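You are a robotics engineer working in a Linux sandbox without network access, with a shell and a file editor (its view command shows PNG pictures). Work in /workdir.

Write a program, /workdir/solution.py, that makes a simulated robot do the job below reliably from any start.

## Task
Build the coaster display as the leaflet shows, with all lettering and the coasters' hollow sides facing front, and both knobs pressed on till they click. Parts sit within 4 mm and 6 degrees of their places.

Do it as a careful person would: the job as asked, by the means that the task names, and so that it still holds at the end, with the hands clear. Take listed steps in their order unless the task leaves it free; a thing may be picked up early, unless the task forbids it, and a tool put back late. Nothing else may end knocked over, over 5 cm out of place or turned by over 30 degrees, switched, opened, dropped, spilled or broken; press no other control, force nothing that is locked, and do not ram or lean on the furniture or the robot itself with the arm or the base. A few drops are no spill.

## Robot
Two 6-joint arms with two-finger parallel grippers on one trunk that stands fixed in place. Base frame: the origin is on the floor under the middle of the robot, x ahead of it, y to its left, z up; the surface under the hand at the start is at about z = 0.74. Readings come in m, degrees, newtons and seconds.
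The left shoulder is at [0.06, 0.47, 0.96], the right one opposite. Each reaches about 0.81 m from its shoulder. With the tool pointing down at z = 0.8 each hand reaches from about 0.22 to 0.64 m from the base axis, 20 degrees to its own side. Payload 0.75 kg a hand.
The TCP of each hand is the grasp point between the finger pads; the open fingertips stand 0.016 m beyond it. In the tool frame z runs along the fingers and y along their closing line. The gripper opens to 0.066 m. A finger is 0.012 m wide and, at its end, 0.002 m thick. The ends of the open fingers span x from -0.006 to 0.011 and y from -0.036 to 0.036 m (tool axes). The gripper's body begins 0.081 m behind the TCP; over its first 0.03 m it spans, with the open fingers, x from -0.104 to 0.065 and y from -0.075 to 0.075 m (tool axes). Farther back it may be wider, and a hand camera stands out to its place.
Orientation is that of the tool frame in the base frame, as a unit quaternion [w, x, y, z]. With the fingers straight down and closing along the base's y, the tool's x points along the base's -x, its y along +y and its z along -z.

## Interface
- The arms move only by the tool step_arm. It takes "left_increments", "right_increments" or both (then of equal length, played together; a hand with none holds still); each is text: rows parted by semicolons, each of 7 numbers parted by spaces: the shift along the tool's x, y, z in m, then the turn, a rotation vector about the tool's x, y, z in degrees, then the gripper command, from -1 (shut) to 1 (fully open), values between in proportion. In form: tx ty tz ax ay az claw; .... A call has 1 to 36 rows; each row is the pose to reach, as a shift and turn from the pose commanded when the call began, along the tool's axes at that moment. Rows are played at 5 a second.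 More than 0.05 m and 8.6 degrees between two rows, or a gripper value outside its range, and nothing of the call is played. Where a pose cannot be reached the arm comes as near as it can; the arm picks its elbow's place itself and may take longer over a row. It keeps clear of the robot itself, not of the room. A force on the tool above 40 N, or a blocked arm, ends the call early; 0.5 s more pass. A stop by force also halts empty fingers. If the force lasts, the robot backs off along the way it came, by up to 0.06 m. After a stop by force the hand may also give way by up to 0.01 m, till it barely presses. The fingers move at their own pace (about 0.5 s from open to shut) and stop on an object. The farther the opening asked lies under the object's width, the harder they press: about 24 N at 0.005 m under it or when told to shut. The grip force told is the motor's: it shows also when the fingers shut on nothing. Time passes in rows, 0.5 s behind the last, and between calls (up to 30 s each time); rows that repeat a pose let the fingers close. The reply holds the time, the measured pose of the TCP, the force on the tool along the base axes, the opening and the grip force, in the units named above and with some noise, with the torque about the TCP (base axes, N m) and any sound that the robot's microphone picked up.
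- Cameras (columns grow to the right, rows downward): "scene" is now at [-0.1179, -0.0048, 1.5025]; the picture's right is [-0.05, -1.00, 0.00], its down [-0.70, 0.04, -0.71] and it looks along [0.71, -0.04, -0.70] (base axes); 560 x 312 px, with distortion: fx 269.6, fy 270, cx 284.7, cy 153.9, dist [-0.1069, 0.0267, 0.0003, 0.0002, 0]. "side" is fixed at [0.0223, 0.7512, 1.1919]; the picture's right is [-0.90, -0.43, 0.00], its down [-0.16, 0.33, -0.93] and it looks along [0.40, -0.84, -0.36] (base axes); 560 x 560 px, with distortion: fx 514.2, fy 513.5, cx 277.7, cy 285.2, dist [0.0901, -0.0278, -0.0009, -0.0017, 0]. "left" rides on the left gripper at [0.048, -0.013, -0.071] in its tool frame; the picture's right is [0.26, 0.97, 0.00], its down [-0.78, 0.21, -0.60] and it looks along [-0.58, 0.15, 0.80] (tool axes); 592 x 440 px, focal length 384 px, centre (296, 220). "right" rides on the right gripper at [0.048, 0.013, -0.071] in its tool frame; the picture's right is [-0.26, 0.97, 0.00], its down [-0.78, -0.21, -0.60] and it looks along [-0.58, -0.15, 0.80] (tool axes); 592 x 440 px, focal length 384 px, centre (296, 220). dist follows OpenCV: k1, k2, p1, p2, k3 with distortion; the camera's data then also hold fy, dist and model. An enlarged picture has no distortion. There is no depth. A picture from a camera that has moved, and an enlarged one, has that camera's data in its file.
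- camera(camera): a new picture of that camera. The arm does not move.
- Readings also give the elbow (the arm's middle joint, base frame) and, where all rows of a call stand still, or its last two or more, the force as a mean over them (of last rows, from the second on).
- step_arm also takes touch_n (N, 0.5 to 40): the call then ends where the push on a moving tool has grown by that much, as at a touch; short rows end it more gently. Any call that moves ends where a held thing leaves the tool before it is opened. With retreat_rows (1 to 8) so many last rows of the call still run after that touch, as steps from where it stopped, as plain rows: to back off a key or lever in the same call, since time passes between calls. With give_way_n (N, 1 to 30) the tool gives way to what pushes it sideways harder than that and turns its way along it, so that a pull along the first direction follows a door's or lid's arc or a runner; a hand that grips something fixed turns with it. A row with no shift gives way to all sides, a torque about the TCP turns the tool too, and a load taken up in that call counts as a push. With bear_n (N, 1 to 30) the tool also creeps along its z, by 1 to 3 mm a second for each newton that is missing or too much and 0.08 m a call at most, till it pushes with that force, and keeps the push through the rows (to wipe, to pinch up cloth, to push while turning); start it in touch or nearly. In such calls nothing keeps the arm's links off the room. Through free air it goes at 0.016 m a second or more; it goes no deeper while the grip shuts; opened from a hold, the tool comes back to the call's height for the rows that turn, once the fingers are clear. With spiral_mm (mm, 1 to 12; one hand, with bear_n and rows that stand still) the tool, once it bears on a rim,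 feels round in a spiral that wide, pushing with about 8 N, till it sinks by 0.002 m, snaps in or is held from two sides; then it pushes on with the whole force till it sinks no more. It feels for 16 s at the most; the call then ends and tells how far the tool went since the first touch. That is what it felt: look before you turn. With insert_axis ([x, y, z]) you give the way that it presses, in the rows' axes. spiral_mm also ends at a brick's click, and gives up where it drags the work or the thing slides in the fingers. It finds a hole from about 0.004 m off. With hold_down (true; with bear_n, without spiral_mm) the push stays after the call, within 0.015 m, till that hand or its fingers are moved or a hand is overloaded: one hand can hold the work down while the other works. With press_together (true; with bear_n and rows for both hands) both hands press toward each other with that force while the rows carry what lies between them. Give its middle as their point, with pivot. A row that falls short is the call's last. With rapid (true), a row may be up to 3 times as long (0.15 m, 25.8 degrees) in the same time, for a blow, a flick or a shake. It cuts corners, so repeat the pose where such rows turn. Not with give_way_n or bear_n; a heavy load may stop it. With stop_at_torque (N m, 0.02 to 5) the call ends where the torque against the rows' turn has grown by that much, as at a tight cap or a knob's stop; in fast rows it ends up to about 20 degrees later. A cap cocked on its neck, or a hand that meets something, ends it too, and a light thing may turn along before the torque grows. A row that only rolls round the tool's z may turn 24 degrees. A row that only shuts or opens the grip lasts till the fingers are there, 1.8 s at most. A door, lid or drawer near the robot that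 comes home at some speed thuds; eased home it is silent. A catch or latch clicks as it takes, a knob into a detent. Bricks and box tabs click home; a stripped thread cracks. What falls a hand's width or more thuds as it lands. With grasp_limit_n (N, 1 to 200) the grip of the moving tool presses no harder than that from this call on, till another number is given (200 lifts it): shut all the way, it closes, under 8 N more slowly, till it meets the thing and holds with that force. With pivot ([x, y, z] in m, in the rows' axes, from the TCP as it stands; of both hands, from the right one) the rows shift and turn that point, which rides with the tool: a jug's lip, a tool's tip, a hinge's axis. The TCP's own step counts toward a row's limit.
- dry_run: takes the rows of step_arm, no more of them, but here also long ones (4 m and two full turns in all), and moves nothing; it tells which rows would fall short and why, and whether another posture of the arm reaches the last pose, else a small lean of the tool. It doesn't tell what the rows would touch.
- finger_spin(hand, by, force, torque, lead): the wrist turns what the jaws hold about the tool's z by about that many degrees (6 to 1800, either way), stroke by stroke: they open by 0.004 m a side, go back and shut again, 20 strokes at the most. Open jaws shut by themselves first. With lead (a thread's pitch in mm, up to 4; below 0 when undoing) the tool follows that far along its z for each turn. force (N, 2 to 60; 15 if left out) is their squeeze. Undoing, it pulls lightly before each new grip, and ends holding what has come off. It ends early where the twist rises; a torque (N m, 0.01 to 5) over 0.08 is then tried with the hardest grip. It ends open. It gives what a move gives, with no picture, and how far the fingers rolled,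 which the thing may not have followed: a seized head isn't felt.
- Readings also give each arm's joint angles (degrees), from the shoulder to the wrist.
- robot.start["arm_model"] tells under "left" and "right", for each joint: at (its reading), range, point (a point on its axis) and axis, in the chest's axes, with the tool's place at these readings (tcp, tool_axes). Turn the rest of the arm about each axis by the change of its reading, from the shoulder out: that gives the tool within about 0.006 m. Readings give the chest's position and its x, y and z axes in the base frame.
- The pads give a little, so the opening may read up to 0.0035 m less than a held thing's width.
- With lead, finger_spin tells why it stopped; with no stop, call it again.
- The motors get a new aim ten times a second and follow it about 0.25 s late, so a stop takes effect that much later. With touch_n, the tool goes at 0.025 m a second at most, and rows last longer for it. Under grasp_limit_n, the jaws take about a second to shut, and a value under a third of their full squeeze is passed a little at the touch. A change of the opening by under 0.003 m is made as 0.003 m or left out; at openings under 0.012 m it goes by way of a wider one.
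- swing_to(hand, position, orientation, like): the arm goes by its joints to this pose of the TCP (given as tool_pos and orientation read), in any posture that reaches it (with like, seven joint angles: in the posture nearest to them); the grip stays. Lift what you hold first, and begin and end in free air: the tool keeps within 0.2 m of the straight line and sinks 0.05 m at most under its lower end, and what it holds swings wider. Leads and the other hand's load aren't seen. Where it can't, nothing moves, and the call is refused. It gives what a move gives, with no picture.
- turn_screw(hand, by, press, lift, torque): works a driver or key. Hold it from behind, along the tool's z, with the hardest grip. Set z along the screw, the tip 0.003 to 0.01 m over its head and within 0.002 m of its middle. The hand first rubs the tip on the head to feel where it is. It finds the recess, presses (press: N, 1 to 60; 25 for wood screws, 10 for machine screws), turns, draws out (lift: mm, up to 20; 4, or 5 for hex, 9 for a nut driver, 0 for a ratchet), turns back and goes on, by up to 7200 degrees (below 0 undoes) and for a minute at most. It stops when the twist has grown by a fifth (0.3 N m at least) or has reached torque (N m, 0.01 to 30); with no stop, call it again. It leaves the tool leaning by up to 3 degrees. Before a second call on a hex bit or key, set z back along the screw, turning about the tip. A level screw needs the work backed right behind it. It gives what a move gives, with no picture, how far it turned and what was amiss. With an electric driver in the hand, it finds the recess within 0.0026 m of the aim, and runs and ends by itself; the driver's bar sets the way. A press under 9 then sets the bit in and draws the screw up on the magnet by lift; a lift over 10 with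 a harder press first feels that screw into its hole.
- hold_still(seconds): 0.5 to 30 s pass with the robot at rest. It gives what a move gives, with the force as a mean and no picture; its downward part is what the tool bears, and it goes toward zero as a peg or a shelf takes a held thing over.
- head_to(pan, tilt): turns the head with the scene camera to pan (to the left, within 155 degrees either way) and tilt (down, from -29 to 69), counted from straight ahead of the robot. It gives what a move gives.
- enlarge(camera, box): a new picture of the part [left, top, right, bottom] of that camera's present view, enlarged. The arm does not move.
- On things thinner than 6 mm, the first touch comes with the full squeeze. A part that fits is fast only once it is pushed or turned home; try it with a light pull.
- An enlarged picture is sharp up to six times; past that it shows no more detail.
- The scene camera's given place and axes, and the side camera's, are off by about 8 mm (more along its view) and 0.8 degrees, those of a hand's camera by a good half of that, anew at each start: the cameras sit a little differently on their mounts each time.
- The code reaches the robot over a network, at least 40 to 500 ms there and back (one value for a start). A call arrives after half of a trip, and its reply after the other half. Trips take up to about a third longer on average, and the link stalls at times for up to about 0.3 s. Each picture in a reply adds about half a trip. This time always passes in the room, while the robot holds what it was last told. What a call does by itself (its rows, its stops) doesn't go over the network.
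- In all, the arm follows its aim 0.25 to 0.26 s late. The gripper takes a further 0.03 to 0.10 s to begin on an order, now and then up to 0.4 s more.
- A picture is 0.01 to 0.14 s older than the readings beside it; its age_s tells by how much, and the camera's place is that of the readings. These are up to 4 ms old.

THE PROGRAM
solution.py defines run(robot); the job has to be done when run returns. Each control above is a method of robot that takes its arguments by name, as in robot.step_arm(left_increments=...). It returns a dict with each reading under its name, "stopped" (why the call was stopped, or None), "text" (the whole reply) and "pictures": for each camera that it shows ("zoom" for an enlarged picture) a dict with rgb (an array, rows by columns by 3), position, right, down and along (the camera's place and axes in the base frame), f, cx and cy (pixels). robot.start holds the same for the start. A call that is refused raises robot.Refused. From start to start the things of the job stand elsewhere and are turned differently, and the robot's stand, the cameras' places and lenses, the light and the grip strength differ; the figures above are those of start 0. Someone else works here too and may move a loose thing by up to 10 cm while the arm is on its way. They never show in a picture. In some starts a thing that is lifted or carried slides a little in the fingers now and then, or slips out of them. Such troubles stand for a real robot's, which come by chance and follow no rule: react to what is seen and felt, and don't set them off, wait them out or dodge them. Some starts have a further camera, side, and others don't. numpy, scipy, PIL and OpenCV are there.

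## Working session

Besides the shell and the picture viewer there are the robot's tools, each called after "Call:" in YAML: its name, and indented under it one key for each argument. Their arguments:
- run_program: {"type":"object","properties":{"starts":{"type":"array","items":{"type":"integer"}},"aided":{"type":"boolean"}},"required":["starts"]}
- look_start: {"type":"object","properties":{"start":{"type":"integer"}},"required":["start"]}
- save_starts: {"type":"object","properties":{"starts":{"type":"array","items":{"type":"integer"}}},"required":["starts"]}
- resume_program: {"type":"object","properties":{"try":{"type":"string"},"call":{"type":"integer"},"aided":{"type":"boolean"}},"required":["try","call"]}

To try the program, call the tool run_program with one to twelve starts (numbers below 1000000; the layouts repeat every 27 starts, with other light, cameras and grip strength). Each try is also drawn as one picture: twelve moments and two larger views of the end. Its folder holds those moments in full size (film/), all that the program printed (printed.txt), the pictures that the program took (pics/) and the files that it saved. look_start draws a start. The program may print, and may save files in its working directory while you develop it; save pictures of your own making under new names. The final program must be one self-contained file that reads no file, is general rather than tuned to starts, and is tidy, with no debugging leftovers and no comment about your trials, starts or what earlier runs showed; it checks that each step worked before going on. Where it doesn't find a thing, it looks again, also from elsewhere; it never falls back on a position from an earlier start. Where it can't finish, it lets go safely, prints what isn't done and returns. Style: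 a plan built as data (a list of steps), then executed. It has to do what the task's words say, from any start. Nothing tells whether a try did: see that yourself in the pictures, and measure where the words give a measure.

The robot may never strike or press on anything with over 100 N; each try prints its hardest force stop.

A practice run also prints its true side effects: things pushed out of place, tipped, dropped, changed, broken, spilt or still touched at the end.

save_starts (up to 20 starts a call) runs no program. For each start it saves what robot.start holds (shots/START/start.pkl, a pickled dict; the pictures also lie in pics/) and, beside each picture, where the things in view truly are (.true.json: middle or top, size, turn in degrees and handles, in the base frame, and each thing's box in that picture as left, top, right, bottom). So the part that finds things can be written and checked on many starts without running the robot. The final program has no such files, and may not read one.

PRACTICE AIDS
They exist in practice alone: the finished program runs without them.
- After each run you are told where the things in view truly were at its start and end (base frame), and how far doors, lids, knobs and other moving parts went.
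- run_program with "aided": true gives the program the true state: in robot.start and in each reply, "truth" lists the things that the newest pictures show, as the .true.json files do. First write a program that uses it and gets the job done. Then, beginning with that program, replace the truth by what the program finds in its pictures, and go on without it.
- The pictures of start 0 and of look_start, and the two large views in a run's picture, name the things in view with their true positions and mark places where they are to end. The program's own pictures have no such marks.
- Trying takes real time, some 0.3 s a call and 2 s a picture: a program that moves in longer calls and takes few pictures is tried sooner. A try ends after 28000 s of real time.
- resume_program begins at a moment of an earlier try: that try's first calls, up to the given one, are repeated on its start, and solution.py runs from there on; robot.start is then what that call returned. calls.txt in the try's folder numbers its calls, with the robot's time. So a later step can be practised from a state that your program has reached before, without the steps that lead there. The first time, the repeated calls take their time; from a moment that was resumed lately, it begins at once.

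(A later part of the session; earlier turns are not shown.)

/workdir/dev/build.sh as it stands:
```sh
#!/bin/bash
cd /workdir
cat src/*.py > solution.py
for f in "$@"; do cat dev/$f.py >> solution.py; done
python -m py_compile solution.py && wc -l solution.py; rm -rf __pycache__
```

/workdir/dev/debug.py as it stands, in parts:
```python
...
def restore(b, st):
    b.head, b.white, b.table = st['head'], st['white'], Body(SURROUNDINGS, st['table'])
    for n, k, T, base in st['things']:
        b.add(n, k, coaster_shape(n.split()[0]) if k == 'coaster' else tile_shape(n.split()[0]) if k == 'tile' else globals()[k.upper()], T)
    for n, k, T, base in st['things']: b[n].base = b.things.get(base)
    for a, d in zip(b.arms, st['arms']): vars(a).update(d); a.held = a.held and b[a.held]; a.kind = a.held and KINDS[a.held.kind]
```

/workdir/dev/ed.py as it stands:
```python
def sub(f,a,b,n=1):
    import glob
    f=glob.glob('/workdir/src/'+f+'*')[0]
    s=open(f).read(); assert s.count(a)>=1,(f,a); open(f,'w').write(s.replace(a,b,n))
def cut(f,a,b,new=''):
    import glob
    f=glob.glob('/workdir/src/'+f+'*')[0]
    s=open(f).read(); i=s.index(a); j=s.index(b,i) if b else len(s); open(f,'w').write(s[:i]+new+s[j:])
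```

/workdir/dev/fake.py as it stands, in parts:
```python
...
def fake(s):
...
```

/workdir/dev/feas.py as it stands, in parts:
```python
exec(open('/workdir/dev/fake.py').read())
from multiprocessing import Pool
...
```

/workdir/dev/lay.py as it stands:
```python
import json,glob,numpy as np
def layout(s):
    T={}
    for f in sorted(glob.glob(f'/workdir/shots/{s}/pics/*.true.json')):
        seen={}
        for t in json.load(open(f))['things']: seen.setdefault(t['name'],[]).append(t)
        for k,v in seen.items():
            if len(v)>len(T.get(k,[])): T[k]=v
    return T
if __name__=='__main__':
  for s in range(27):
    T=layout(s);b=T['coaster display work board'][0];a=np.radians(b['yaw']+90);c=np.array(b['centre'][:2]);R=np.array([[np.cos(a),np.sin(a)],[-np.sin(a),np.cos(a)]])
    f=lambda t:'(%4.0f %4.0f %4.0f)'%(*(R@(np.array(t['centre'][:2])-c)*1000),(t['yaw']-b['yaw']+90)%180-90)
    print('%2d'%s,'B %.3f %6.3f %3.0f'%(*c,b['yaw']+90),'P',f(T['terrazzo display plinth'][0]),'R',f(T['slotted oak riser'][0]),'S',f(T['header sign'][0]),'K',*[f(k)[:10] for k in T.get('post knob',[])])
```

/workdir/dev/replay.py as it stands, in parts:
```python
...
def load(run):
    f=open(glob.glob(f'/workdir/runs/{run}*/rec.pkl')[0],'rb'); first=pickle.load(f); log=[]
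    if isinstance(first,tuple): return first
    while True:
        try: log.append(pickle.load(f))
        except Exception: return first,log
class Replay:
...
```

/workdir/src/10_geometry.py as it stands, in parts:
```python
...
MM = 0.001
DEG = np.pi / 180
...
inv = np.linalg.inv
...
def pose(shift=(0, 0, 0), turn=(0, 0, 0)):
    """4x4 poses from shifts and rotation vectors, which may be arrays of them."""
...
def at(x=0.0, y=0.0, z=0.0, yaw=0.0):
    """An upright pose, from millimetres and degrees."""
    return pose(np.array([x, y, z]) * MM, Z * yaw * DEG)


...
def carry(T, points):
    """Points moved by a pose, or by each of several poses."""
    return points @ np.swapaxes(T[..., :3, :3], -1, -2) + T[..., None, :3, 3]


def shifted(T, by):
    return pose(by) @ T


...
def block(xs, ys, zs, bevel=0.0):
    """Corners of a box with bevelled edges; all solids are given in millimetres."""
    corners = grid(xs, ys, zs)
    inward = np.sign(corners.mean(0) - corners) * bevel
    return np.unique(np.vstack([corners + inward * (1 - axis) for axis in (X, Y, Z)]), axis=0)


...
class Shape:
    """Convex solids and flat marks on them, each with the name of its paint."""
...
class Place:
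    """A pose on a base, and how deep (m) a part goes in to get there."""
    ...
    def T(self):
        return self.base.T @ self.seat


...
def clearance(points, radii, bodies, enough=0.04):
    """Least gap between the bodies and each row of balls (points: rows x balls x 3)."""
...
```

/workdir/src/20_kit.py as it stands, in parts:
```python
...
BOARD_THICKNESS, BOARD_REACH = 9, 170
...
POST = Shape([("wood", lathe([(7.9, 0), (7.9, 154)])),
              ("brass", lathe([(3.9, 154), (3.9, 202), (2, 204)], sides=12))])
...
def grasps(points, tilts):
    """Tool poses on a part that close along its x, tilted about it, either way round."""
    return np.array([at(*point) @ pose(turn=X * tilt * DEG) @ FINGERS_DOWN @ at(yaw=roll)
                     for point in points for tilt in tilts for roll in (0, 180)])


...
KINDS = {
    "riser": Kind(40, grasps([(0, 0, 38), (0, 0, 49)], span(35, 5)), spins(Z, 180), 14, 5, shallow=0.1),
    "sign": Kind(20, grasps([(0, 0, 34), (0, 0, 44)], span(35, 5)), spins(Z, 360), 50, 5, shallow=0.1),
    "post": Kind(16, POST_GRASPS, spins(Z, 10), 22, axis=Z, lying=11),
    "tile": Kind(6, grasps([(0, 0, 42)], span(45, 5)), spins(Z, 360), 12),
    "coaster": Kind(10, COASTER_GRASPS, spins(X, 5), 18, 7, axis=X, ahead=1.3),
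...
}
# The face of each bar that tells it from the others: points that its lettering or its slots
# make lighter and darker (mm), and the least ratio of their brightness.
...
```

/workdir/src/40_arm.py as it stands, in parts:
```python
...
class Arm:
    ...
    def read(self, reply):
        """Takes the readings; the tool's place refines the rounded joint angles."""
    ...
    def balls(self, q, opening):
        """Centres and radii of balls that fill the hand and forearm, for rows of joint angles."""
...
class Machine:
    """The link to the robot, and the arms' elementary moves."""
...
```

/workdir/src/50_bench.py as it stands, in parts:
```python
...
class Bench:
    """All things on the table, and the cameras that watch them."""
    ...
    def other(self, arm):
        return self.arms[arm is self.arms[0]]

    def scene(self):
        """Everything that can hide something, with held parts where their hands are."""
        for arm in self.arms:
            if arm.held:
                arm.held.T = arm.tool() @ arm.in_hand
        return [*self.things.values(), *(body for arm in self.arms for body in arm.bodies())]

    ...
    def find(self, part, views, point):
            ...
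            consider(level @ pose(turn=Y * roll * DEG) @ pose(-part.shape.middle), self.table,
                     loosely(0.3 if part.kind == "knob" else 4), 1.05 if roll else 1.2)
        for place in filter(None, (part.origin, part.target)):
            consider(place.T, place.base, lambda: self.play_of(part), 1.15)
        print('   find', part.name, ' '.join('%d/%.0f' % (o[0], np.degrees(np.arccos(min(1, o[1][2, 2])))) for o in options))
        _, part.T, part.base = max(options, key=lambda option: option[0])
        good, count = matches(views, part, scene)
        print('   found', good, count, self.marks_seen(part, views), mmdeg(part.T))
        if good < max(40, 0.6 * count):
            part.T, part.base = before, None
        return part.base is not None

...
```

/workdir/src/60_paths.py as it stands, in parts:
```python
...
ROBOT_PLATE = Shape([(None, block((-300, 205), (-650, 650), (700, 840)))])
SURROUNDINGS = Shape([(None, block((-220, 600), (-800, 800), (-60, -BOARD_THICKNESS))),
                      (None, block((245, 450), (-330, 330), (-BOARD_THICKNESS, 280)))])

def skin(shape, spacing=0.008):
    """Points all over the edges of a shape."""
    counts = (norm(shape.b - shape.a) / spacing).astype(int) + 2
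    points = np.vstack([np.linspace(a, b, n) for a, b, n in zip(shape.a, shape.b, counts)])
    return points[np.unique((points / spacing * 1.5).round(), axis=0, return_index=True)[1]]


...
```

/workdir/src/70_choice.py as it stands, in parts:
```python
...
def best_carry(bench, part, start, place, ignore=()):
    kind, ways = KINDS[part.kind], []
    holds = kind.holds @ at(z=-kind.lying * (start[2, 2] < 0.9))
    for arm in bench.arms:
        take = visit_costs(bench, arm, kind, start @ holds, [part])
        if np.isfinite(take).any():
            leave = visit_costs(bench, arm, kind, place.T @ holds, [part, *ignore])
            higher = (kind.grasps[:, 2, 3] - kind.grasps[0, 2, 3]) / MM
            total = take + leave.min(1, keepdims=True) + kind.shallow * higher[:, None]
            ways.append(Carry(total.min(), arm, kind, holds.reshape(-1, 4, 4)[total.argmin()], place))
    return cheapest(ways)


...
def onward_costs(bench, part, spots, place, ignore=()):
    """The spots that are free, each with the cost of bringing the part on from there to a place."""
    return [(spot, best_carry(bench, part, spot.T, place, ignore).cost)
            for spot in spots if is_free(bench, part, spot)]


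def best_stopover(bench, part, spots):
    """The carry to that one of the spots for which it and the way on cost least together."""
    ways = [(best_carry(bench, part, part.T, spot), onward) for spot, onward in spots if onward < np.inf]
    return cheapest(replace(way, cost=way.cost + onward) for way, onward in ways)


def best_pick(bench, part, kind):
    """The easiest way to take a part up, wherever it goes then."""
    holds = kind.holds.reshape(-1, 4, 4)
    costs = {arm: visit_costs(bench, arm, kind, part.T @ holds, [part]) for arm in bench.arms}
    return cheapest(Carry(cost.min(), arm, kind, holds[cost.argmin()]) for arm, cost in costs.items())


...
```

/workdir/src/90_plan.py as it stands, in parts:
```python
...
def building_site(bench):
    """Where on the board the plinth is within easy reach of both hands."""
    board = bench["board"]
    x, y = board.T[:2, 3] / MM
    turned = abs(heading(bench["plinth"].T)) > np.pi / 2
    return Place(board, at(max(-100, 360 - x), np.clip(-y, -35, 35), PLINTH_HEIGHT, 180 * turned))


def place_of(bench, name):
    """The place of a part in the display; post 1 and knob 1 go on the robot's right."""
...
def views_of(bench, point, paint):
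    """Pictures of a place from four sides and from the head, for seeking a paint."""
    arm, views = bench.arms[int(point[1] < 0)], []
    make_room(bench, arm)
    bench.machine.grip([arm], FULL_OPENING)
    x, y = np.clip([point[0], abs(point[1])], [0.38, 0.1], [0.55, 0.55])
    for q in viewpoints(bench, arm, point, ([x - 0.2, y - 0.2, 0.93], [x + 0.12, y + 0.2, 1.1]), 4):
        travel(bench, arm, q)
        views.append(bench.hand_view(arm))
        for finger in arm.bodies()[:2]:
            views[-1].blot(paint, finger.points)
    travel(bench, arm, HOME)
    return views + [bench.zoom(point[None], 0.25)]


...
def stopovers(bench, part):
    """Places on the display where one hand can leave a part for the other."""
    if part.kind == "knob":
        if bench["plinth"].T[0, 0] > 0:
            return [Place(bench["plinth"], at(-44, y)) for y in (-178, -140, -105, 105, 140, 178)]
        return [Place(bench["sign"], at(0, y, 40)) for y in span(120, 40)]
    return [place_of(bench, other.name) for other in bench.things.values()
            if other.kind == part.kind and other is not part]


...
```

View /workdir/runs/029_start83/film.png

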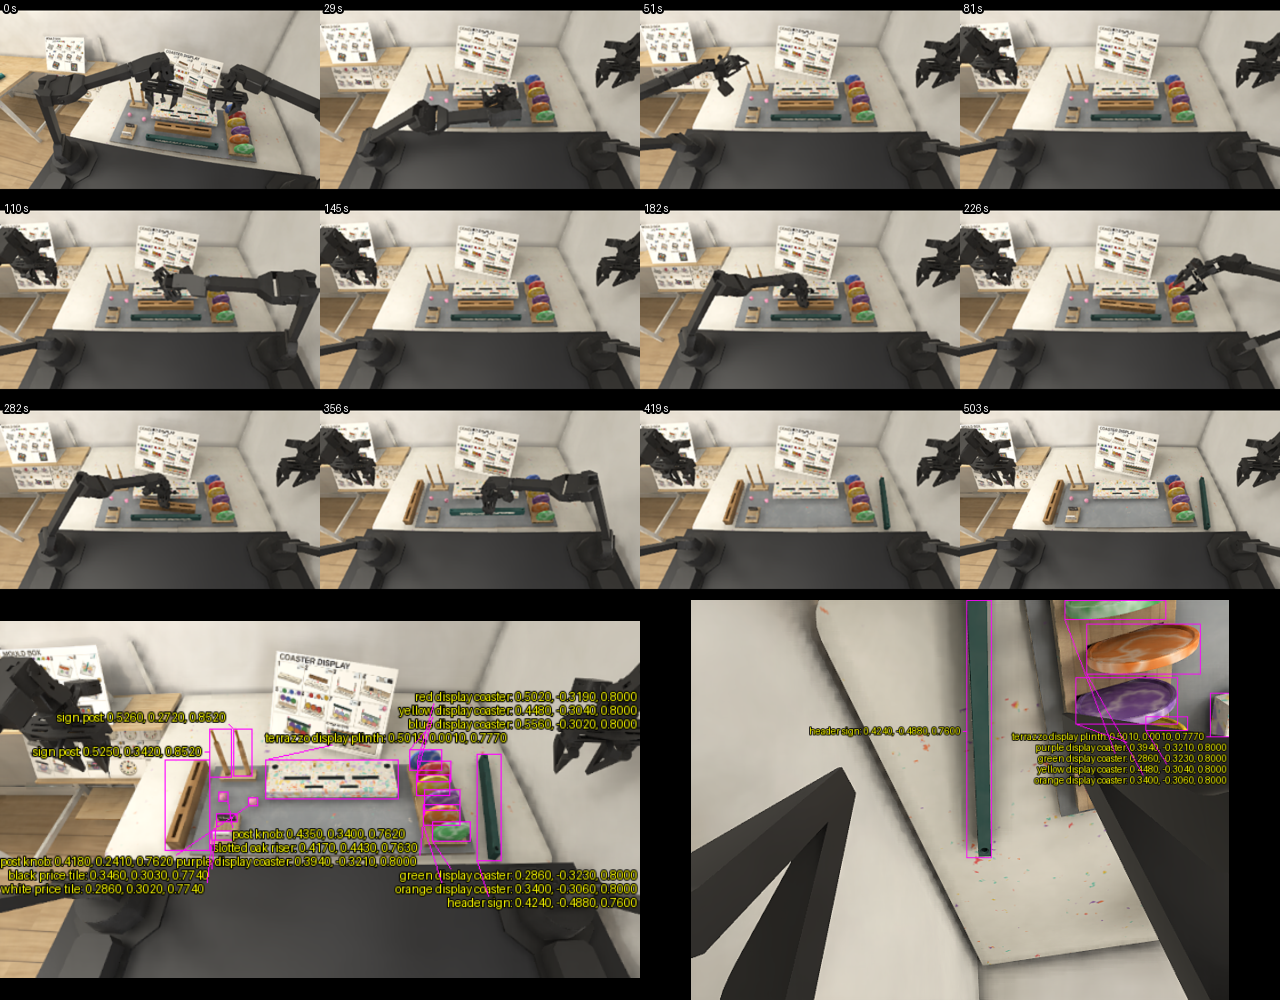

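```bash
cd /workdir; cat dev/replay.py | head -40; cat > /tmp/w.py <<'EOF'
exec(open('/workdir/dev/replay.py').read())
for run_ in ('029_start83','029_start111','029_start122','029_start110','029_start143'):
    R=Replay(run_); b=Bench(Machine(R)); restore(b,pickle.load(open('/workdir/runs/%s/state.pkl'%run_,'rb')))
    for i,(n,k,r) in enumerate(R.log):
        if r.get('stopped'):
            for a in b.arms:
                if a.side+'_increments' in k:
                    a.read(r); c,rad=a.balls(a.q[None],a.opening); loc=carry(inv(b['board'].T),c[0]); j=np.argmax(abs(loc[:,1])+rad)
                    print(run_,i,a.side,a.q/DEG,'ball',j,len(rad),loc[j]/MM,rad[j],'world',c[0][j],r['stopped'][:90])
EOF
python /tmp/w.py
```

```text
import pickle,sys,glob
exec(''.join(open(f).read() for f in sorted(glob.glob('/workdir/src/*.py')))+open('/workdir/dev/debug.py').read())
def load(run):
    f=open(glob.glob(f'/workdir/runs/{run}*/rec.pkl')[0],'rb'); first=pickle.load(f); log=[]
    if isinstance(first,tuple): return first
    while True:
        try: log.append(pickle.load(f))
        except Exception: return first,log
class Replay:
    class Refused(Exception): pass
    is_replay=True
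    def __init__(s,run): s.start,s.log=load(run); s.i=0
    def __getattr__(s,name):
        def f(**k):
            n,kk,r=s.log[s.i]; s.i+=1
            assert n==name,(n,name,s.i)
            return r
        return f
def joint_history(run):
    """yields (side, aims of the call, q read after)"""
    start,log=load(run); arms={s:Arm(s,start) for s in SIDES}
    for n,k,r in log:
        if 'left_tool_pos' in r:
            for a in arms.values(): a.read(r)
        if n=='swing_to':
            a=arms[k['hand']]; a.aim=np.delete(k['like'],2)*DEG*a.signs
        if n=='step_arm':
            for s,a in arms.items():
                if s+'_increments' in k:
                    rows=np.array([[float(v) for v in x.split()] for x in k[s+'_increments'].split(';')])
                    aims=inverse(forward(a.aim)@untwist(rows[:,:6]*np.repeat([1,DEG],3))); old=a.aim; a.aim=aims[-1]
                    yield s,old,aims,a.q.copy(),r
def bench_of(run):
    R=Replay(run);b=Bench(Machine(R));restore(b,pickle.load(open(glob.glob(f'/workdir/runs/{run}*/state.pkl')[0],'rb')));return b

_cache={}
def at_look(run,n):
    """bench just before look n, and a function that redoes the look"""
    if run not in _cache: _cache[run]=(Replay(run),pickle.load(open(glob.glob(f'/workdir/runs/{run}*/states.pkl')[0],'rb')))
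    R,S=_cache[run]; st,i,side,name,a,k=S[n]
029_start83 208 right [-15.95  49.01  61.35  31.59 111.65  39.  ] ball 78 86 [ 158.4  -623.56  256.41] 0.034 world [ 0.58 -0.64  1.01] stopped in row 36 (right hand): the arm was blocked (forearm on something outside); the co
029_start83 231 right [-16.17  47.46  63.89  29.18 110.82  35.7 ] ball 78 86 [ 152.   -623.78  258.77] 0.034 world [ 0.58 -0.64  1.01] stopped in row 36 (right hand): the arm was blocked (forearm on something outside); the co
029_start83 257 right [-22.97  10.76 103.7   33.96  93.52  85.1 ] ball 73 86 [ -63.79 -626.74  260.74] 0.03 world [ 0.36 -0.64  1.01] stopped in row 11 (right hand): the arm was blocked (forearm on something outside); the co
029_start111 117 right [-64.03 -15.62 137.28  63.4   85.71  62.3 ] ball 78 86 [-306.38 -673.88  357.5 ] 0.034 world [ 0.16 -0.67  1.11] stopped in row 3 (right hand): the arm was blocked (forearm on something outside); the com
029_start111 120 right [-64.54 -15.9  137.29  59.98  90.9   61.7 ] ball 78 86 [-308.59 -674.08  358.6 ] 0.034 world [ 0.16 -0.67  1.11] stopped in row 6 (right hand): the arm was blocked (forearm on something outside); the com
029_start111 140 right [-63.54 -15.41 137.19  63.39  85.7   61.9 ] ball 78 86 [-304.25 -673.74  357.08] 0.034 world [ 0.16 -0.67  1.11] stopped in row 3 (right hand): the arm was blocked (forearm on something outside); the com
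029_start111 143 right [-63.99 -15.54 137.1   59.74  91.94  61.4 ] ball 78 86 [-305.95 -674.46  357.98] 0.034 world [ 0.16 -0.67  1.11] stopped in row 6 (right hand): the arm was blocked (forearm on something outside); the com
029_start111 163 right [-63.65 -15.48 137.21  63.37  85.59  61.9 ] ball 78 86 [-304.77 -673.7   357.28] 0.034 world [ 0.16 -0.67  1.11] stopped in row 2 (right hand): the arm was blocked (forearm on something outside); the com
029_start111 166 right [-64.3  -15.74 137.19  58.75  92.54  61.1 ] ball 78 86 [-307.4  -674.3   358.41] 0.034 world [ 0.16 -0.67  1.11] stopped in row 6 (right hand): the arm was blocked (forearm on something outside); the com
029_start122 211 right [-65.63  -7.01 146.45  71.67  63.91  98.3 ] ball 71 86 [-210.65 -652.61  193.93] 0.014 world [ 0.24 -0.7   0.94] stopped in row 3 (right hand): the force on the tool passed its limit at 40 N (the reading
029_start122 237 right [-66.09  -7.05 146.87  72.05  63.63  98.1 ] ball 71 86 [-213.34 -652.86  192.58] 0.014 world [ 0.23 -0.7   0.94] stopped in row 3 (right hand): the force on the tool passed its limit at 40 N (the reading
029_start122 263 right [-65.54  -6.77 146.28  71.4   63.93  98.8 ] ball 71 86 [-210.45 -652.64  192.88] 0.014 world [ 0.24 -0.7   0.94] stopped in row 3 (right hand): the force on the tool passed its limit at 40 N (the reading
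029_start110 276 right [-22.2    2.76 115.98  30.65  76.7   38.4 ] ball 73 86 [ -28.98 -624.84  247.92] 0.03 world [ 0.39 -0.63  1.  ] stopped in row 13 (right hand): the arm was blocked (hand on something outside); the comma
029_start143 1093 right [-21.2   51.38  52.36  32.11 112.37  42.8 ] ball 78 86 [ 133.33 -659.54  277.8 ] 0.034 world [ 0.58 -0.68  1.03] stopped in row 5 (right hand): the arm was blocked; the commanded pose is now the measured
029_start143 1174 right [-20.89  53.78  49.18  36.01 112.89  49.4 ] ball 78 86 [ 140.6  -658.81  270.31] 0.034 world [ 0.59 -0.68  1.02] stopped in row 6 (right hand): the arm was blocked; the commanded pose is now the measured
```

```bash
cd /workdir; python - <<'EOF'
import cv2,numpy as np,glob
ims=[]
for s in (0,3,8,14,21,26,11,17,24):
    f=glob.glob('shots/%d/pics/*scene.png'%s)
    if f: ims.append(cv2.resize(cv2.imread(f[0]),(500,280)))
ims+= [ims[0]*0]*(-len(ims)%3)
cv2.imwrite('dev/a.png',np.vstack([np.hstack(ims[i:i+3]) for i in range(0,len(ims),3)]))
EOF
```

```text
(no output)
```

View /workdir/dev/a.png

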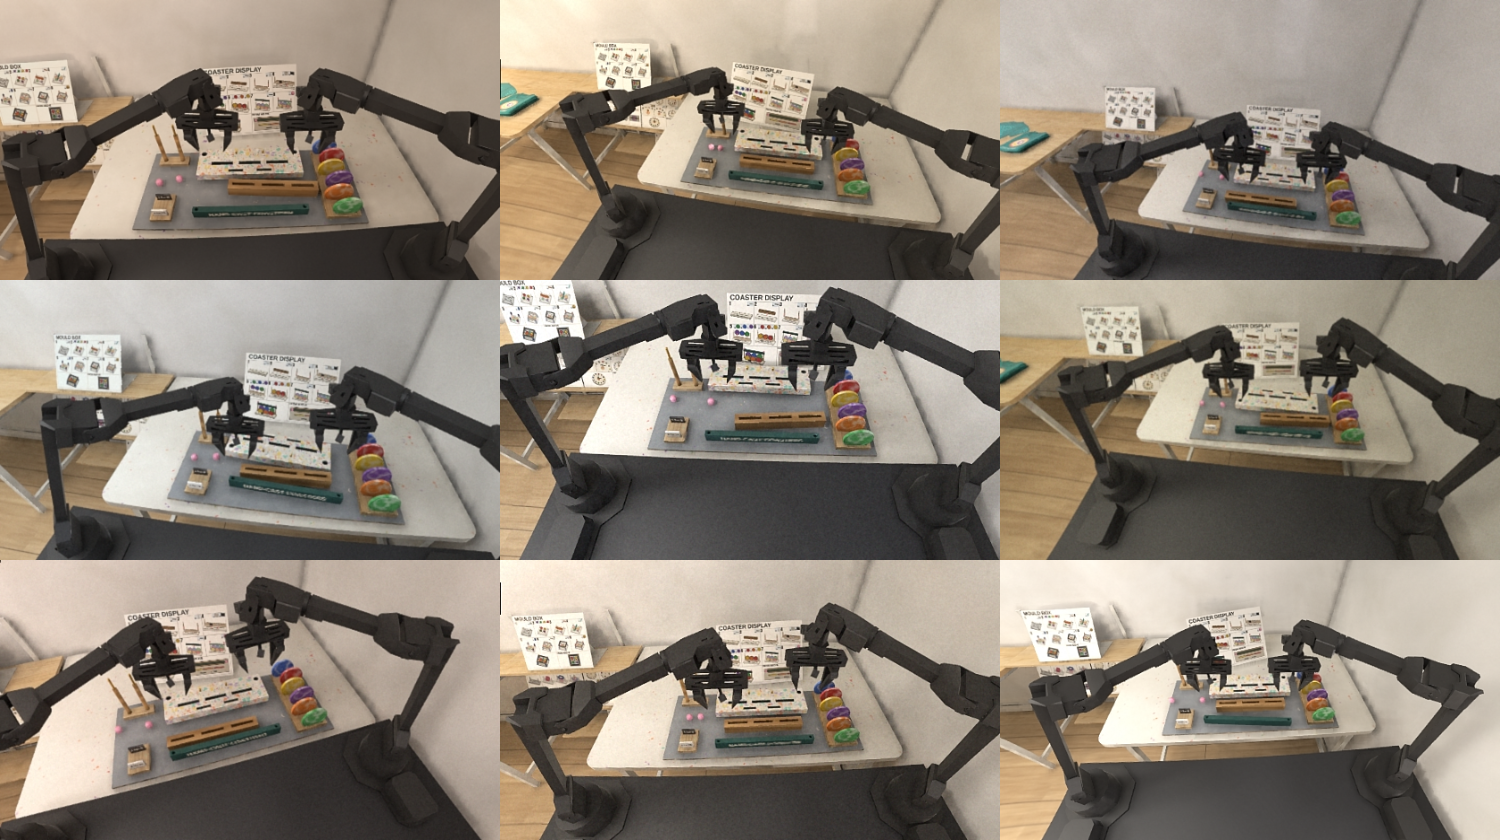

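```bash
cd /workdir/runs; for s in 110 134 143; do echo "== $s"; grep "find\|found\|truth\|Trouble\|meeting" 029_start$s/log.txt | cut -c1-200; done; ls 029_start110/find*.jpg
```

```text
== 110
Trouble: TEST drop of riser here. 93
   find riser 409/97 668/180 294/143 668/180 306/120 668/180 840/0 840/0 306/119 230/37 840/0 307/143 974/0 435/97 701/180 414/83 938/0
   found 962.1102 967 3.197545612919359 [366.74  -3.4  749.05   0.09   0.33   8.4 ]
   truth 1 no board [([0.376, 0.001, 0.771], -82.0, 0)]
Trouble: TEST drop of sign here. 185
   find sign 584/93 4/36 -55/111 33/19 63/173 869/93 105/43 26/19 629/55 -83/127 -32/148 68/14 -2/0 905/93 66/172 732/87 -123/0
   found 1000.1562 1012 3.8453250693706624 [292.88 -14.55 760.14  -0.55  92.78   0.81]
   truth 2 no board [([0.322, -0.01, 0.759], -89.0, 90)]
  meeting 0.7774772195674912 [0.02 0.04] [-55.86  32.35  66.02 -27.65  30.06 -66.5 ] [ 27.27   6.82 100.59  46.19  66.   137.98]
Trouble: the move was stopped: stopped in row 13 (right hand): the arm was blocked (hand on something outside); the commanded pose is now the measured one. 277
Trouble: TEST drop of post 1 here. 427
   find post 1 206/80 251/100 246/100 214/80 249/100 195/80 161/80 249/100 251/100 215/80 215/80 212/80 -16/26 261/100 -34/155 186/80 -158/2
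   found 360.60907 372 0.0 [522.16 268.12 776.31  -0.03  99.64   0.09]
   truth 3 no board [([0.524, 0.341, 0.852], -89.0, 0), ([0.633, 0.272, 0.76], -88.0, 99)]
Trouble: no hand can move the post 1. 457
Trouble: no hand can move the post 1. 472
Trouble: no hand can move the post 1. 487
== 134
Trouble: TEST drop of riser here. 95
   find riser 435/151 845/0 321/68 308/94 467/97 433/151 845/0 679/180 679/180 374/63 373/86 325/29 982/0 397/86 713/180 392/94 948/0
   found 974.98236 991 3.743412466548513 [ 432.76 -136.25  749.24   -0.02   -0.21    3.15]
   truth 1 no board [([0.451, -0.13, 0.771], 93.0, 0)]
Trouble: TEST drop of sign here. 185
   find sign 202/158 300/148 220/22 296/148 301/148 383/32 300/148 216/158 256/24 300/148 299/148 378/32 278/23 161/119 230/158 208/61 684/0
   found 750.1036 870 1.6017645461086798 [373.67 -60.78 749.     0.    -0.     8.62]
   truth 2 no board [([0.392, -0.055, 0.769], -81.0, 0)]
Trouble: TEST drop of post 1 there. 392
   find post 1 -44/85 16/113 26/106 -64/101 30/90 -75/81 28/112 31/91 30/108 0/63 32/71 28/109 -14/5 -45/86 -3/177 -46/91 -23/1
   found 60.649044 94 0.0 [284.07 -69.11 877.63  -8.29  98.95 138.39]
   truth 3 no board [([0.613, 0.288, 0.852], -89.0, 0), ([0.538, 0.181, 0.779], -161.0, 78)]
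Trouble: the post 1 is not where it was. 426
   find post 1 -60/109 -57/112 -59/110 -58/103 -72/84 -72/100 -61/103 -65/71 -58/102 -72/104 -70/105 -70/102 -92/5 -96/86 -67/173 -81/94 -111/68
   found 44.795372 341 0.0 [232.21 213.27 797.07 111.75 -27.88  34.61]
   truth 4 no board [([0.613, 0.288, 0.852], -89.0, 0), ([0.538, 0.181, 0.779], -161.0, 78)]
   find post 1 347/77 347/77 243/77 223/103 346/77 338/77 295/77 188/103 193/103 221/103 343/77 177/103 -23/21 367/77 -20/154 199/103 -47/70
   found 507.92908 526 0.0 [ 621.35  178.71  755.8   109.94   -0.96 -137.1 ]
   truth 5 no board [([0.613, 0.288, 0.852], -89.0, 0), ([0.538, 0.181, 0.779], -161.0, 78)]
Trouble: TEST drop of knob 2 there. 1113
   find knob 2 96/4 86/163 96/177 97/176 96/12 96/4 56/103 85/28 79/45 98/169 59/78 97/5 115/0 62/90 98/180 67/90 -15/0
   found 138.0 138 0.0 [517.42  59.56 748.4   -0.06  -0.02  35.14]
   truth 6 no board [([0.534, 0.066, 0.762], -32.0, 0), ([0.387, -0.207, 0.977], -23.0, 0)]
== 143
Trouble: TEST drop of riser there. 96
   find riser 230/83 215/91 110/45 684/1 113/45 112/52 684/1 546/179 546/179 684/0 160/127 110/45 793/1 281/98 573/179 255/82 -24/0
   found 798.79224 838 3.2392374038663805 [494.71 415.46 739.81  -0.51   0.77  88.28]
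   truth 1 no board [([0.486, 0.425, 0.763], -1.0, 0)]
Trouble: TEST drop of sign here. 148
   find sign 272/57 261/144 171/146 290/156 359/36 358/36 297/24 391/24 290/156 290/156 290/156 390/24 825/0 284/144 451/180 376/36 794/0
   found 898.9054 1099 1.3757460550828664 [360.41 -20.45 748.86   0.07  -0.25  -7.46]
   truth 2 no board [([0.354, -0.013, 0.769], -97.0, 0)]
Trouble: TEST drop of post 1 there. 359
   find post 1 275/86 230/94 282/86 232/94 279/86 235/94 241/86 234/94 281/86 228/94 278/86 232/94 -20/8 214/94 -32/169 294/86 -105/0
   found 405.3872 416 0.0 [548.95 170.82 756.44 -19.56 -84.5  -26.5 ]
   truth 3 no board [([0.59, 0.328, 0.852], -91.0, 0), ([0.453, 0.229, 0.764], -119.0, 86)]
Trouble: TEST drop of knob 2 there. 989
   find knob 2 64/91 64/94 61/70 57/119 62/108 60/70 63/78 50/156 63/111 62/143 60/113 61/109 65/0 67/90 54/180 66/90 -21/0
   found 93.895935 99 0.0 [527.87  25.86 761.22 -39.43  83.62  39.44]
   truth 4 no board [([0.53, 0.046, 0.762], 140.0, 90), ([0.413, -0.175, 0.977], -128.0, 0)]
Trouble: no hand can move the knob 2. 1015
   find knob 2 12/139 2/26 -5/168 9/43 13/58 5/70 14/39 14/46 -4/170 2/27 14/110 -4/21 10/0 9/90 5/180 6/90 17/90
   found 25.707563 35 0.0 [528.26  25.47 760.67 -39.07  83.47  39.96]
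   truth 5 no board [([0.53, 0.046, 0.762], 140.0, 90), ([0.413, -0.175, 0.977], -128.0, 0)]
   find knob 2 19/139 15/105 25/94 20/151 27/150 24/24 14/41 19/128 19/27 23/115 14/43 17/29 11/0 17/90 14/180 12/90 30/90
   found 39.0 43 0.0 [528.23  25.62 761.99 -38.78  83.63  38.97]
   truth 6 no board [([0.53, 0.046, 0.762], 140.0, 90), ([0.413, -0.175, 0.977], -128.0, 0)]
   find knob 2 -18/174 -3/97 -8/155 -2/173 -4/66 -13/69 -2/99 -4/62 -4/89 -12/64 -4/96 -5/147 -1/0 0/90 -3/180 -3/90 13/90
   found 18.0 20 0.0 [528.05  26.13 762.4  -39.39  83.37  39.14]
   truth 7 no board [([0.53, 0.046, 0.762], 140.0, 90), ([0.413, -0.175, 0.977], -128.0, 0)]
   find knob 2 0/114 -2/64 9/104 5/38 4/40 6/105 5/160 8/139 -7/4 9/115 -8/26 10/38 16/0 11/90 9/180 9/90 13/89
   found 41.613728 92 0.0 [ 361.76 -116.31  851.65   -0.      0.01  -26.76]
   truth 8 no board [([0.53, 0.046, 0.762], 140.0, 90), ([0.413, -0.175, 0.977], -128.0, 0)]
   find knob 2 17/147 8/68 9/46 12/26 18/172 17/20 7/131 8/79 4/121 16/100 18/145 3/170 9/0 11/90 15/180 12/90 5/90
   found 36.86676 62 0.0 [ 362.32 -128.31  857.77  131.49  -74.76   31.38]
   truth 9 no board [([0.53, 0.046, 0.762], 140.0, 90), ([0.413, -0.175, 0.977], -128.0, 0)]
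Trouble: the move was stopped: stopped in row 5 (right hand): the arm was blocked; the commanded pose is now the measured one. 1094
   find knob 2 9/34 17/130 15/49 11/56 2/37 12/55 15/133 2/59 15/41 4/130 3/120 5/86 8/0 15/90 7/180 9/90 16/90
   found 26.0 30 0.0 [527.33  31.56 767.73   4.78 130.78  19.75]
   truth 10 no board [([0.53, 0.046, 0.762], 140.0, 90), ([0.413, -0.175, 0.977], -128.0, 0)]
   find knob 2 24/33 21/111 25/37 22/94 19/99 22/39 24/39 19/27 24/31 23/152 19/117 22/32 10/0 20/90 16/180 27/90 25/90
   found 38.0 40 0.0 [548.4   38.9  760.44  15.61 -89.    15.62]
   truth 11 no board [([0.53, 0.046, 0.762], 140.0, 90), ([0.413, -0.175, 0.977], -128.0, 0)]
   find knob 2 -4/92 -6/156 -13/100 -9/96 -17/83 -5/55 -4/123 -26/57 -6/94 -5/105 -1/32 -7/135 -2/0 -6/90 -3/180 -5/90 14/90
   found 19.0 20 0.0 [528.37  26.09 762.44 -39.76  83.63  39.23]
   truth 12 no board [([0.53, 0.046, 0.762], 140.0, 90), ([0.413, -0.175, 0.977], -128.0, 0)]
   find knob 2 7/113 6/100 6/124 3/44 5/158 2/46 3/134 13/16 7/69 6/65 6/71 5/32 6/0 4/90 7/180 3/90 23/90
   found 32.38649 40 0.0 [528.6   26.84 760.4  -39.84  83.47  39.38]
   truth 13 no board [([0.53, 0.046, 0.762], 140.0, 90), ([0.413, -0.175, 0.977], -128.0, 0)]
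   find knob 2 7/158 7/55 5/149 9/169 5/90 3/164 17/81 4/113 14/65 18/68 13/48 16/10 17/0 7/90 18/180 8/90 3/90
   found 38.15113 65 0.0 [ 371.66 -145.76  838.66  -53.48  -42.3     0.52]
   truth 14 no board [([0.53, 0.046, 0.762], 140.0, 90), ([0.413, -0.175, 0.977], -128.0, 0)]
Trouble: the move was stopped: stopped in row 6 (right hand): the arm was blocked; the commanded pose is now the measured one. 1175
029_start110/find01.jpg
029_start110/find02.jpg
029_start110/find03.jpg
```

View /workdir/runs/029_start110/find03.jpg

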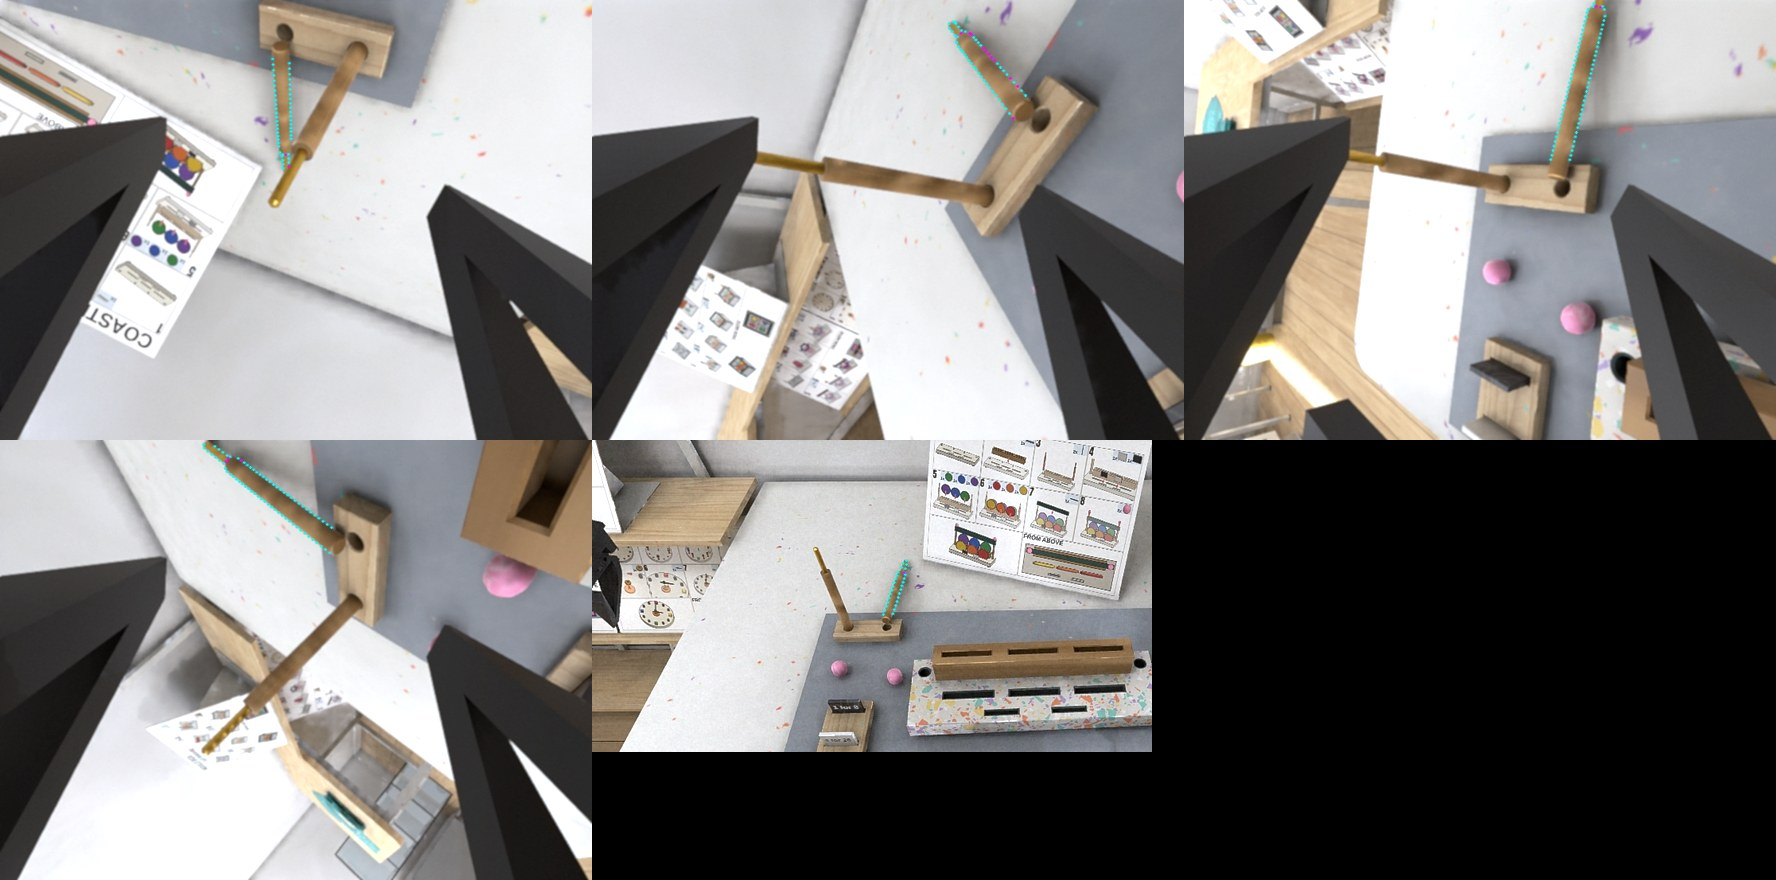

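```bash
cd /workdir; cat > /tmp/e3.py <<'EOF'
exec(open('/workdir/dev/ed.py').read())
sub('60', '''SURROUNDINGS = Shape([(None, block((-220, 600), (-800, 800), (-60, -BOARD_THICKNESS))),
                      (None, block((245, 450), (-330, 330), (-BOARD_THICKNESS, 280)))])''',
'''# The table, the leaflet on it and the wall to its right, seen from the board.
SURROUNDINGS = Shape([(None, block((-220, 600), (-800, 800), (-60, -BOARD_THICKNESS))),
                      (None, block((245, 450), (-330, 330), (-BOARD_THICKNESS, 280))),
                      (None, block((-800, 600), (-900, -630), (-60, 900)))])''')
sub('50', 'if good < max(40, 0.6 * count):', 'if good < max(40, 0.7 * count, 1.5 * part.shape.radius / MM):')
sub('90', '[0.38, 0.1], [0.55, 0.55])', '[0.38, 0.1], [0.55, 0.4])')
EOF
python /tmp/e3.py; cat dev/fake.py; cat > dev/lying.py <<'EOF'
exec(open('/workdir/dev/fake.py').read())
from multiprocessing import Pool
real=print; print=lambda *a:None
def one(seed):
    rng=np.random.default_rng(seed); b=fake(seed%27); b['plinth'].T=building_site(b).T
    b['riser'].T,b['riser'].base=place_of(b,'riser').T,b['plinth']; b['sign'].T=b['board'].T@at(10,-445 if seed%2 else 445,-9,90)
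    name='post %d'%(1+seed%2); p=b[name]
    if name=='post 2': b['post 1'].T,b['post 1'].base=place_of(b,'post 1').T,b['plinth']
    T0=p.T
    while True:
        p.T=shifted(T0,np.r_[rng.normal(size=2)*.04,0])@at(z=9,yaw=rng.uniform(0,360))@pose(turn=Y*rng.uniform(88,92)*DEG)
        pts=carry(p.T,skin(POST))
        if clearance(pts[None],np.zeros(len(pts)),[x for x in b.things.values() if x is not p]+[b.table])[0]>-.003: break
    p.base=b.table; place=place_of(b,name); out=[]
    for kind in VARIANTS:
        KINDS['post']=kind
        w=best_carry(b,p,p.T,place); c=w.cost
        if c>2.5: c=min(c,best_stopover(b,p,onward_costs(b,p,stopovers(b,p),place)).cost+1)
        out.append(c)
    out.append(best_pick(b,p,replace(ANYHOW,grasps=ANYHOW.grasps@at(z=-11))).cost)
    return out+[np.degrees(np.arctan2(p.T[1,2],p.T[0,2])),*p.T[:2,3]]
K=KINDS['post']
VARIANTS=[K,replace(K,grasps=np.vstack([K.grasps,grasps([(0,0,70)],range(50,111,10)),grasps([(0,0,100),(0,0,140)],(110,120))]))]
ANYHOW=replace(K,grasps=grasps([(0,0,z) for z in (15,40,70,100,140)],range(40,141,10)))
with Pool(2) as p: r=np.array(p.map(one,range(60)))
real((r[:,:3]<9).mean(0)); real(r[r[:,0]>9].round(2))
EOF
timeout 570 python dev/lying.py
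```

```text
exec(open('/workdir/dev/replay.py').read())
sys.path.insert(0,'/workdir/dev')
from lay import layout
def fake(s):
    class R: start=pickle.load(open(f'/workdir/shots/{s}/start.pkl','rb'))
    m=Machine(R);b=Bench(m);T=layout(s)
    for a in m.arms: a.q=HOME.copy()
    def P(t,z,flip=0): return pose([*t['centre'][:2],z],Z*np.radians((t['yaw']+180)%180-90+180*flip))
    B=b.add('board','board',BOARD,P(T['coaster display work board'][0],.749)).T
    b.add('plinth','plinth',PLINTH,P(T['terrazzo display plinth'][0],.791,s%27 in(14,26)))
    b.add('riser','riser',RISER,P(T['slotted oak riser'][0],.749))
    b.add('sign','sign',SIGN,P(T['header sign'][0],.749,s%27 in(5,6,19,20,23,24)))
    for c,sl in zip(('green','orange','purple','yellow','red','blue'),COASTER_RACK): b.add(c+' coaster','coaster',coaster_shape(c),B@sl)
    for c,sl in zip(('black','white'),TILE_RACK): b.add(c+' tile','tile',tile_shape(c),B@sl)
    for i,sl in enumerate(POST_STAND): b.add(f'post {i+1}','post',POST,B@sl)
    for i,t in enumerate(sorted(T['post knob'],key=lambda t:t['centre'][1])): b.add(f'knob {i+1}','knob',KNOB,P(t,.749 if (inv(B)@P(t,0))[1,3]<.4 else .74))
    b.table=Body(SURROUNDINGS,B)
    return b
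[0.77 0.8  0.93]
[[   9.1     7.88    1.92   17.62    0.6     0.41]
 [  18.57   17.63    1.01  -61.76    0.56    0.21]
 [    inf     inf    7.61 -108.01    0.61    0.19]
 [  17.13   17.13   13.8    52.62    0.64    0.17]
 [    inf     inf    2.97   25.34    0.54    0.1 ]
 [    inf     inf   12.6    34.22    0.63    0.3 ]
 [    inf   24.24    0.2    20.44    0.64    0.35]
 [    inf   23.99    0.86   24.84    0.64    0.29]
 [   9.35    5.84    1.32  -29.85    0.47    0.21]
 [    inf     inf     inf  -84.99    0.44    0.19]
 [    inf   21.17    1.52  -17.09    0.56    0.31]
 [  21.31   18.21    8.69 -125.81    0.6     0.15]
 [  16.04    9.21    1.4   -52.91    0.53    0.23]
 [    inf     inf   13.88  -88.34    0.68    0.22]]
```

```bash
cd /workdir; cat > /tmp/e4.py <<'EOF'
exec(open('/workdir/dev/ed.py').read())
sub('20', '''# The face of each bar''', '''# A fallen post that is out of reach for these grasps is first laid down nearer.
FALLEN_POST = replace(KINDS["post"], grasps=grasps(np.outer((100, 70, 40), Z), range(40, 141, 10)))
# The face of each bar''')
sub('70', '''    kind, ways = KINDS[part.kind], []
''', '''    kind, ways = KINDS[part.kind] if place.T[2, 2] > 0.9 else FALLEN_POST, []
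''')
sub('90', '''    """Places on the display where one hand can leave a part for the other."""
''', '''    """Places where a part can be left, to be gripped anew or by the other hand."""
''')
sub('90', '''    return [place_of(bench, other.name) for other in bench.things.values()
            if other.kind == part.kind and other is not part]
''', '''    spots = [place_of(bench, other.name) for other in bench.things.values()
             if other.kind == part.kind and other is not part]
    if part.kind == "post" and not part.upright:
        lying = pose(turn=Y * 90 * DEG) @ at(z=-100)
        spots += [Place(bench["board"], at(60, 90, 8, yaw) @ lying) for yaw in (90, -90)]
        spots += [Place(bench.table, at(0, y, 8 - BOARD_THICKNESS, 180) @ lying) for y in (440, 500)]
    return spots
''')
EOF
python /tmp/e4.py; sed -i 's/^VARIANTS=.*/VARIANTS=[K]/; s/^real((r\[:,:3\].*/real((r[:,:2]<9).mean(0)); real(r[r[:,0]>7].round(2))/' dev/lying.py; timeout 570 python dev/lying.py
```

```text
[0.85 0.93]
[[   7.72    1.92   17.62    0.6     0.41]
 [   8.23    1.01  -61.76    0.56    0.21]
 [  18.62    7.61 -108.01    0.61    0.19]
 [  17.13   13.8    52.62    0.64    0.17]
 [   8.83    2.22   75.93    0.68    0.23]
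 [  14.53    2.97   25.34    0.54    0.1 ]
 [    inf   12.6    34.22    0.63    0.3 ]
 [   7.05    0.66  -39.22    0.49    0.2 ]
 [   7.09    0.86   24.84    0.64    0.29]
 [   9.35    1.32  -29.85    0.47    0.21]
 [    inf     inf  -84.99    0.44    0.19]
 [   7.06    1.52  -17.09    0.56    0.31]
 [  18.18    8.69 -125.81    0.6     0.15]
 [   8.05    1.43  134.1     0.48    0.24]
 [   9.58    1.4   -52.91    0.53    0.23]
 [  24.52   13.88  -88.34    0.68    0.22]]
```

```bash
cd /workdir; timeout 570 python dev/feas.py 2>&1 | cut -c1-130 | grep -v "^[0-9]*: riser . 0.[0-4], sign . 0.[0-4], [a-zA-Z0-9]*, [a-zA-Z0-9]*, knob1 l 4.[0-9], knob1 r 2.[0-9], knob2 l 0.8$"
```

```text
4: riser l 0.4, sign l 1.3, WALL25, WALL20, post1 l 2.1, knob1 l 3.4, knob1 r 1.7, knob2 l 0.8
6: riser l 0.1, sign l 0.2, pin30, WALL30, knob1 l 2.7, knob2 l 0.8
8: riser l 2.2, sign r 0.2, WALL15, pin40, knob1 l 4.5, knob1 r 2.8, knob2 l 0.8
10: riser r 0.1, sign l 0.7, WALL35, pin40, knob1 l 3.4, knob1 r 0.9, knob2 l 0.8
11: riser r 2.5, sign l 0.2, pin40, pin30, knob1 l 4.4, knob1 r 2.7, knob2 l 0.8
13: riser r 0.1, sign l 0.2, knob1 l 1.5, pin40, pin40, knob1 l 4.4, knob1 r 2.7, knob2 l 0.8
14: riser r 0.1, sign r 0.1, pin40, pin20, knob1 l 1.0, knob1 r 0.1, knob2 l 0.8
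16: riser r 0.1, sign r 0.3, WALL35, pin40, knob1 l 3.9, knob1 r 2.2, knob2 l 0.8
18: riser l 0.1, sign r 0.4, pin30, WALL25, knob1 l 4.4, knob2 l 0.8
19: riser r 0.1, sign l 0.2, knob1 l 1.5, pin40, pin40, knob1 l 4.4, knob1 r 2.7, knob2 l 0.8
21: riser r 0.1, sign l 0.2, knob1 l 1.5, WALL15, WALL20, knob1 l 4.4, knob1 r 2.7, knob2 l 0.8
22: riser r 0.1, sign r 0.6, knob1 l 1.5, WALL35, pin40, knob1 l 4.0, knob1 r 2.3, knob2 l 0.8
24: riser r 0.2, sign l 2.2, knob1 l 1.5, WALL35, WALL15, post1 l 2.5, knob1 l 3.5, knob1 r 1.8, knob2 l 0.8
25: riser l 0.6, sign r 0.2, pin30, pin40, knob1 l 4.4, knob1 r 2.7, knob2 l 0.8
26: riser r 0.3, sign r 0.2, pin40, pin30, white l 2.5, knob1 l 1.1, knob1 r 0.0, knob2 l 0.8
```

```bash
cd /workdir; dev/build.sh debug t3 t4
```

```text
2304 solution.py
```

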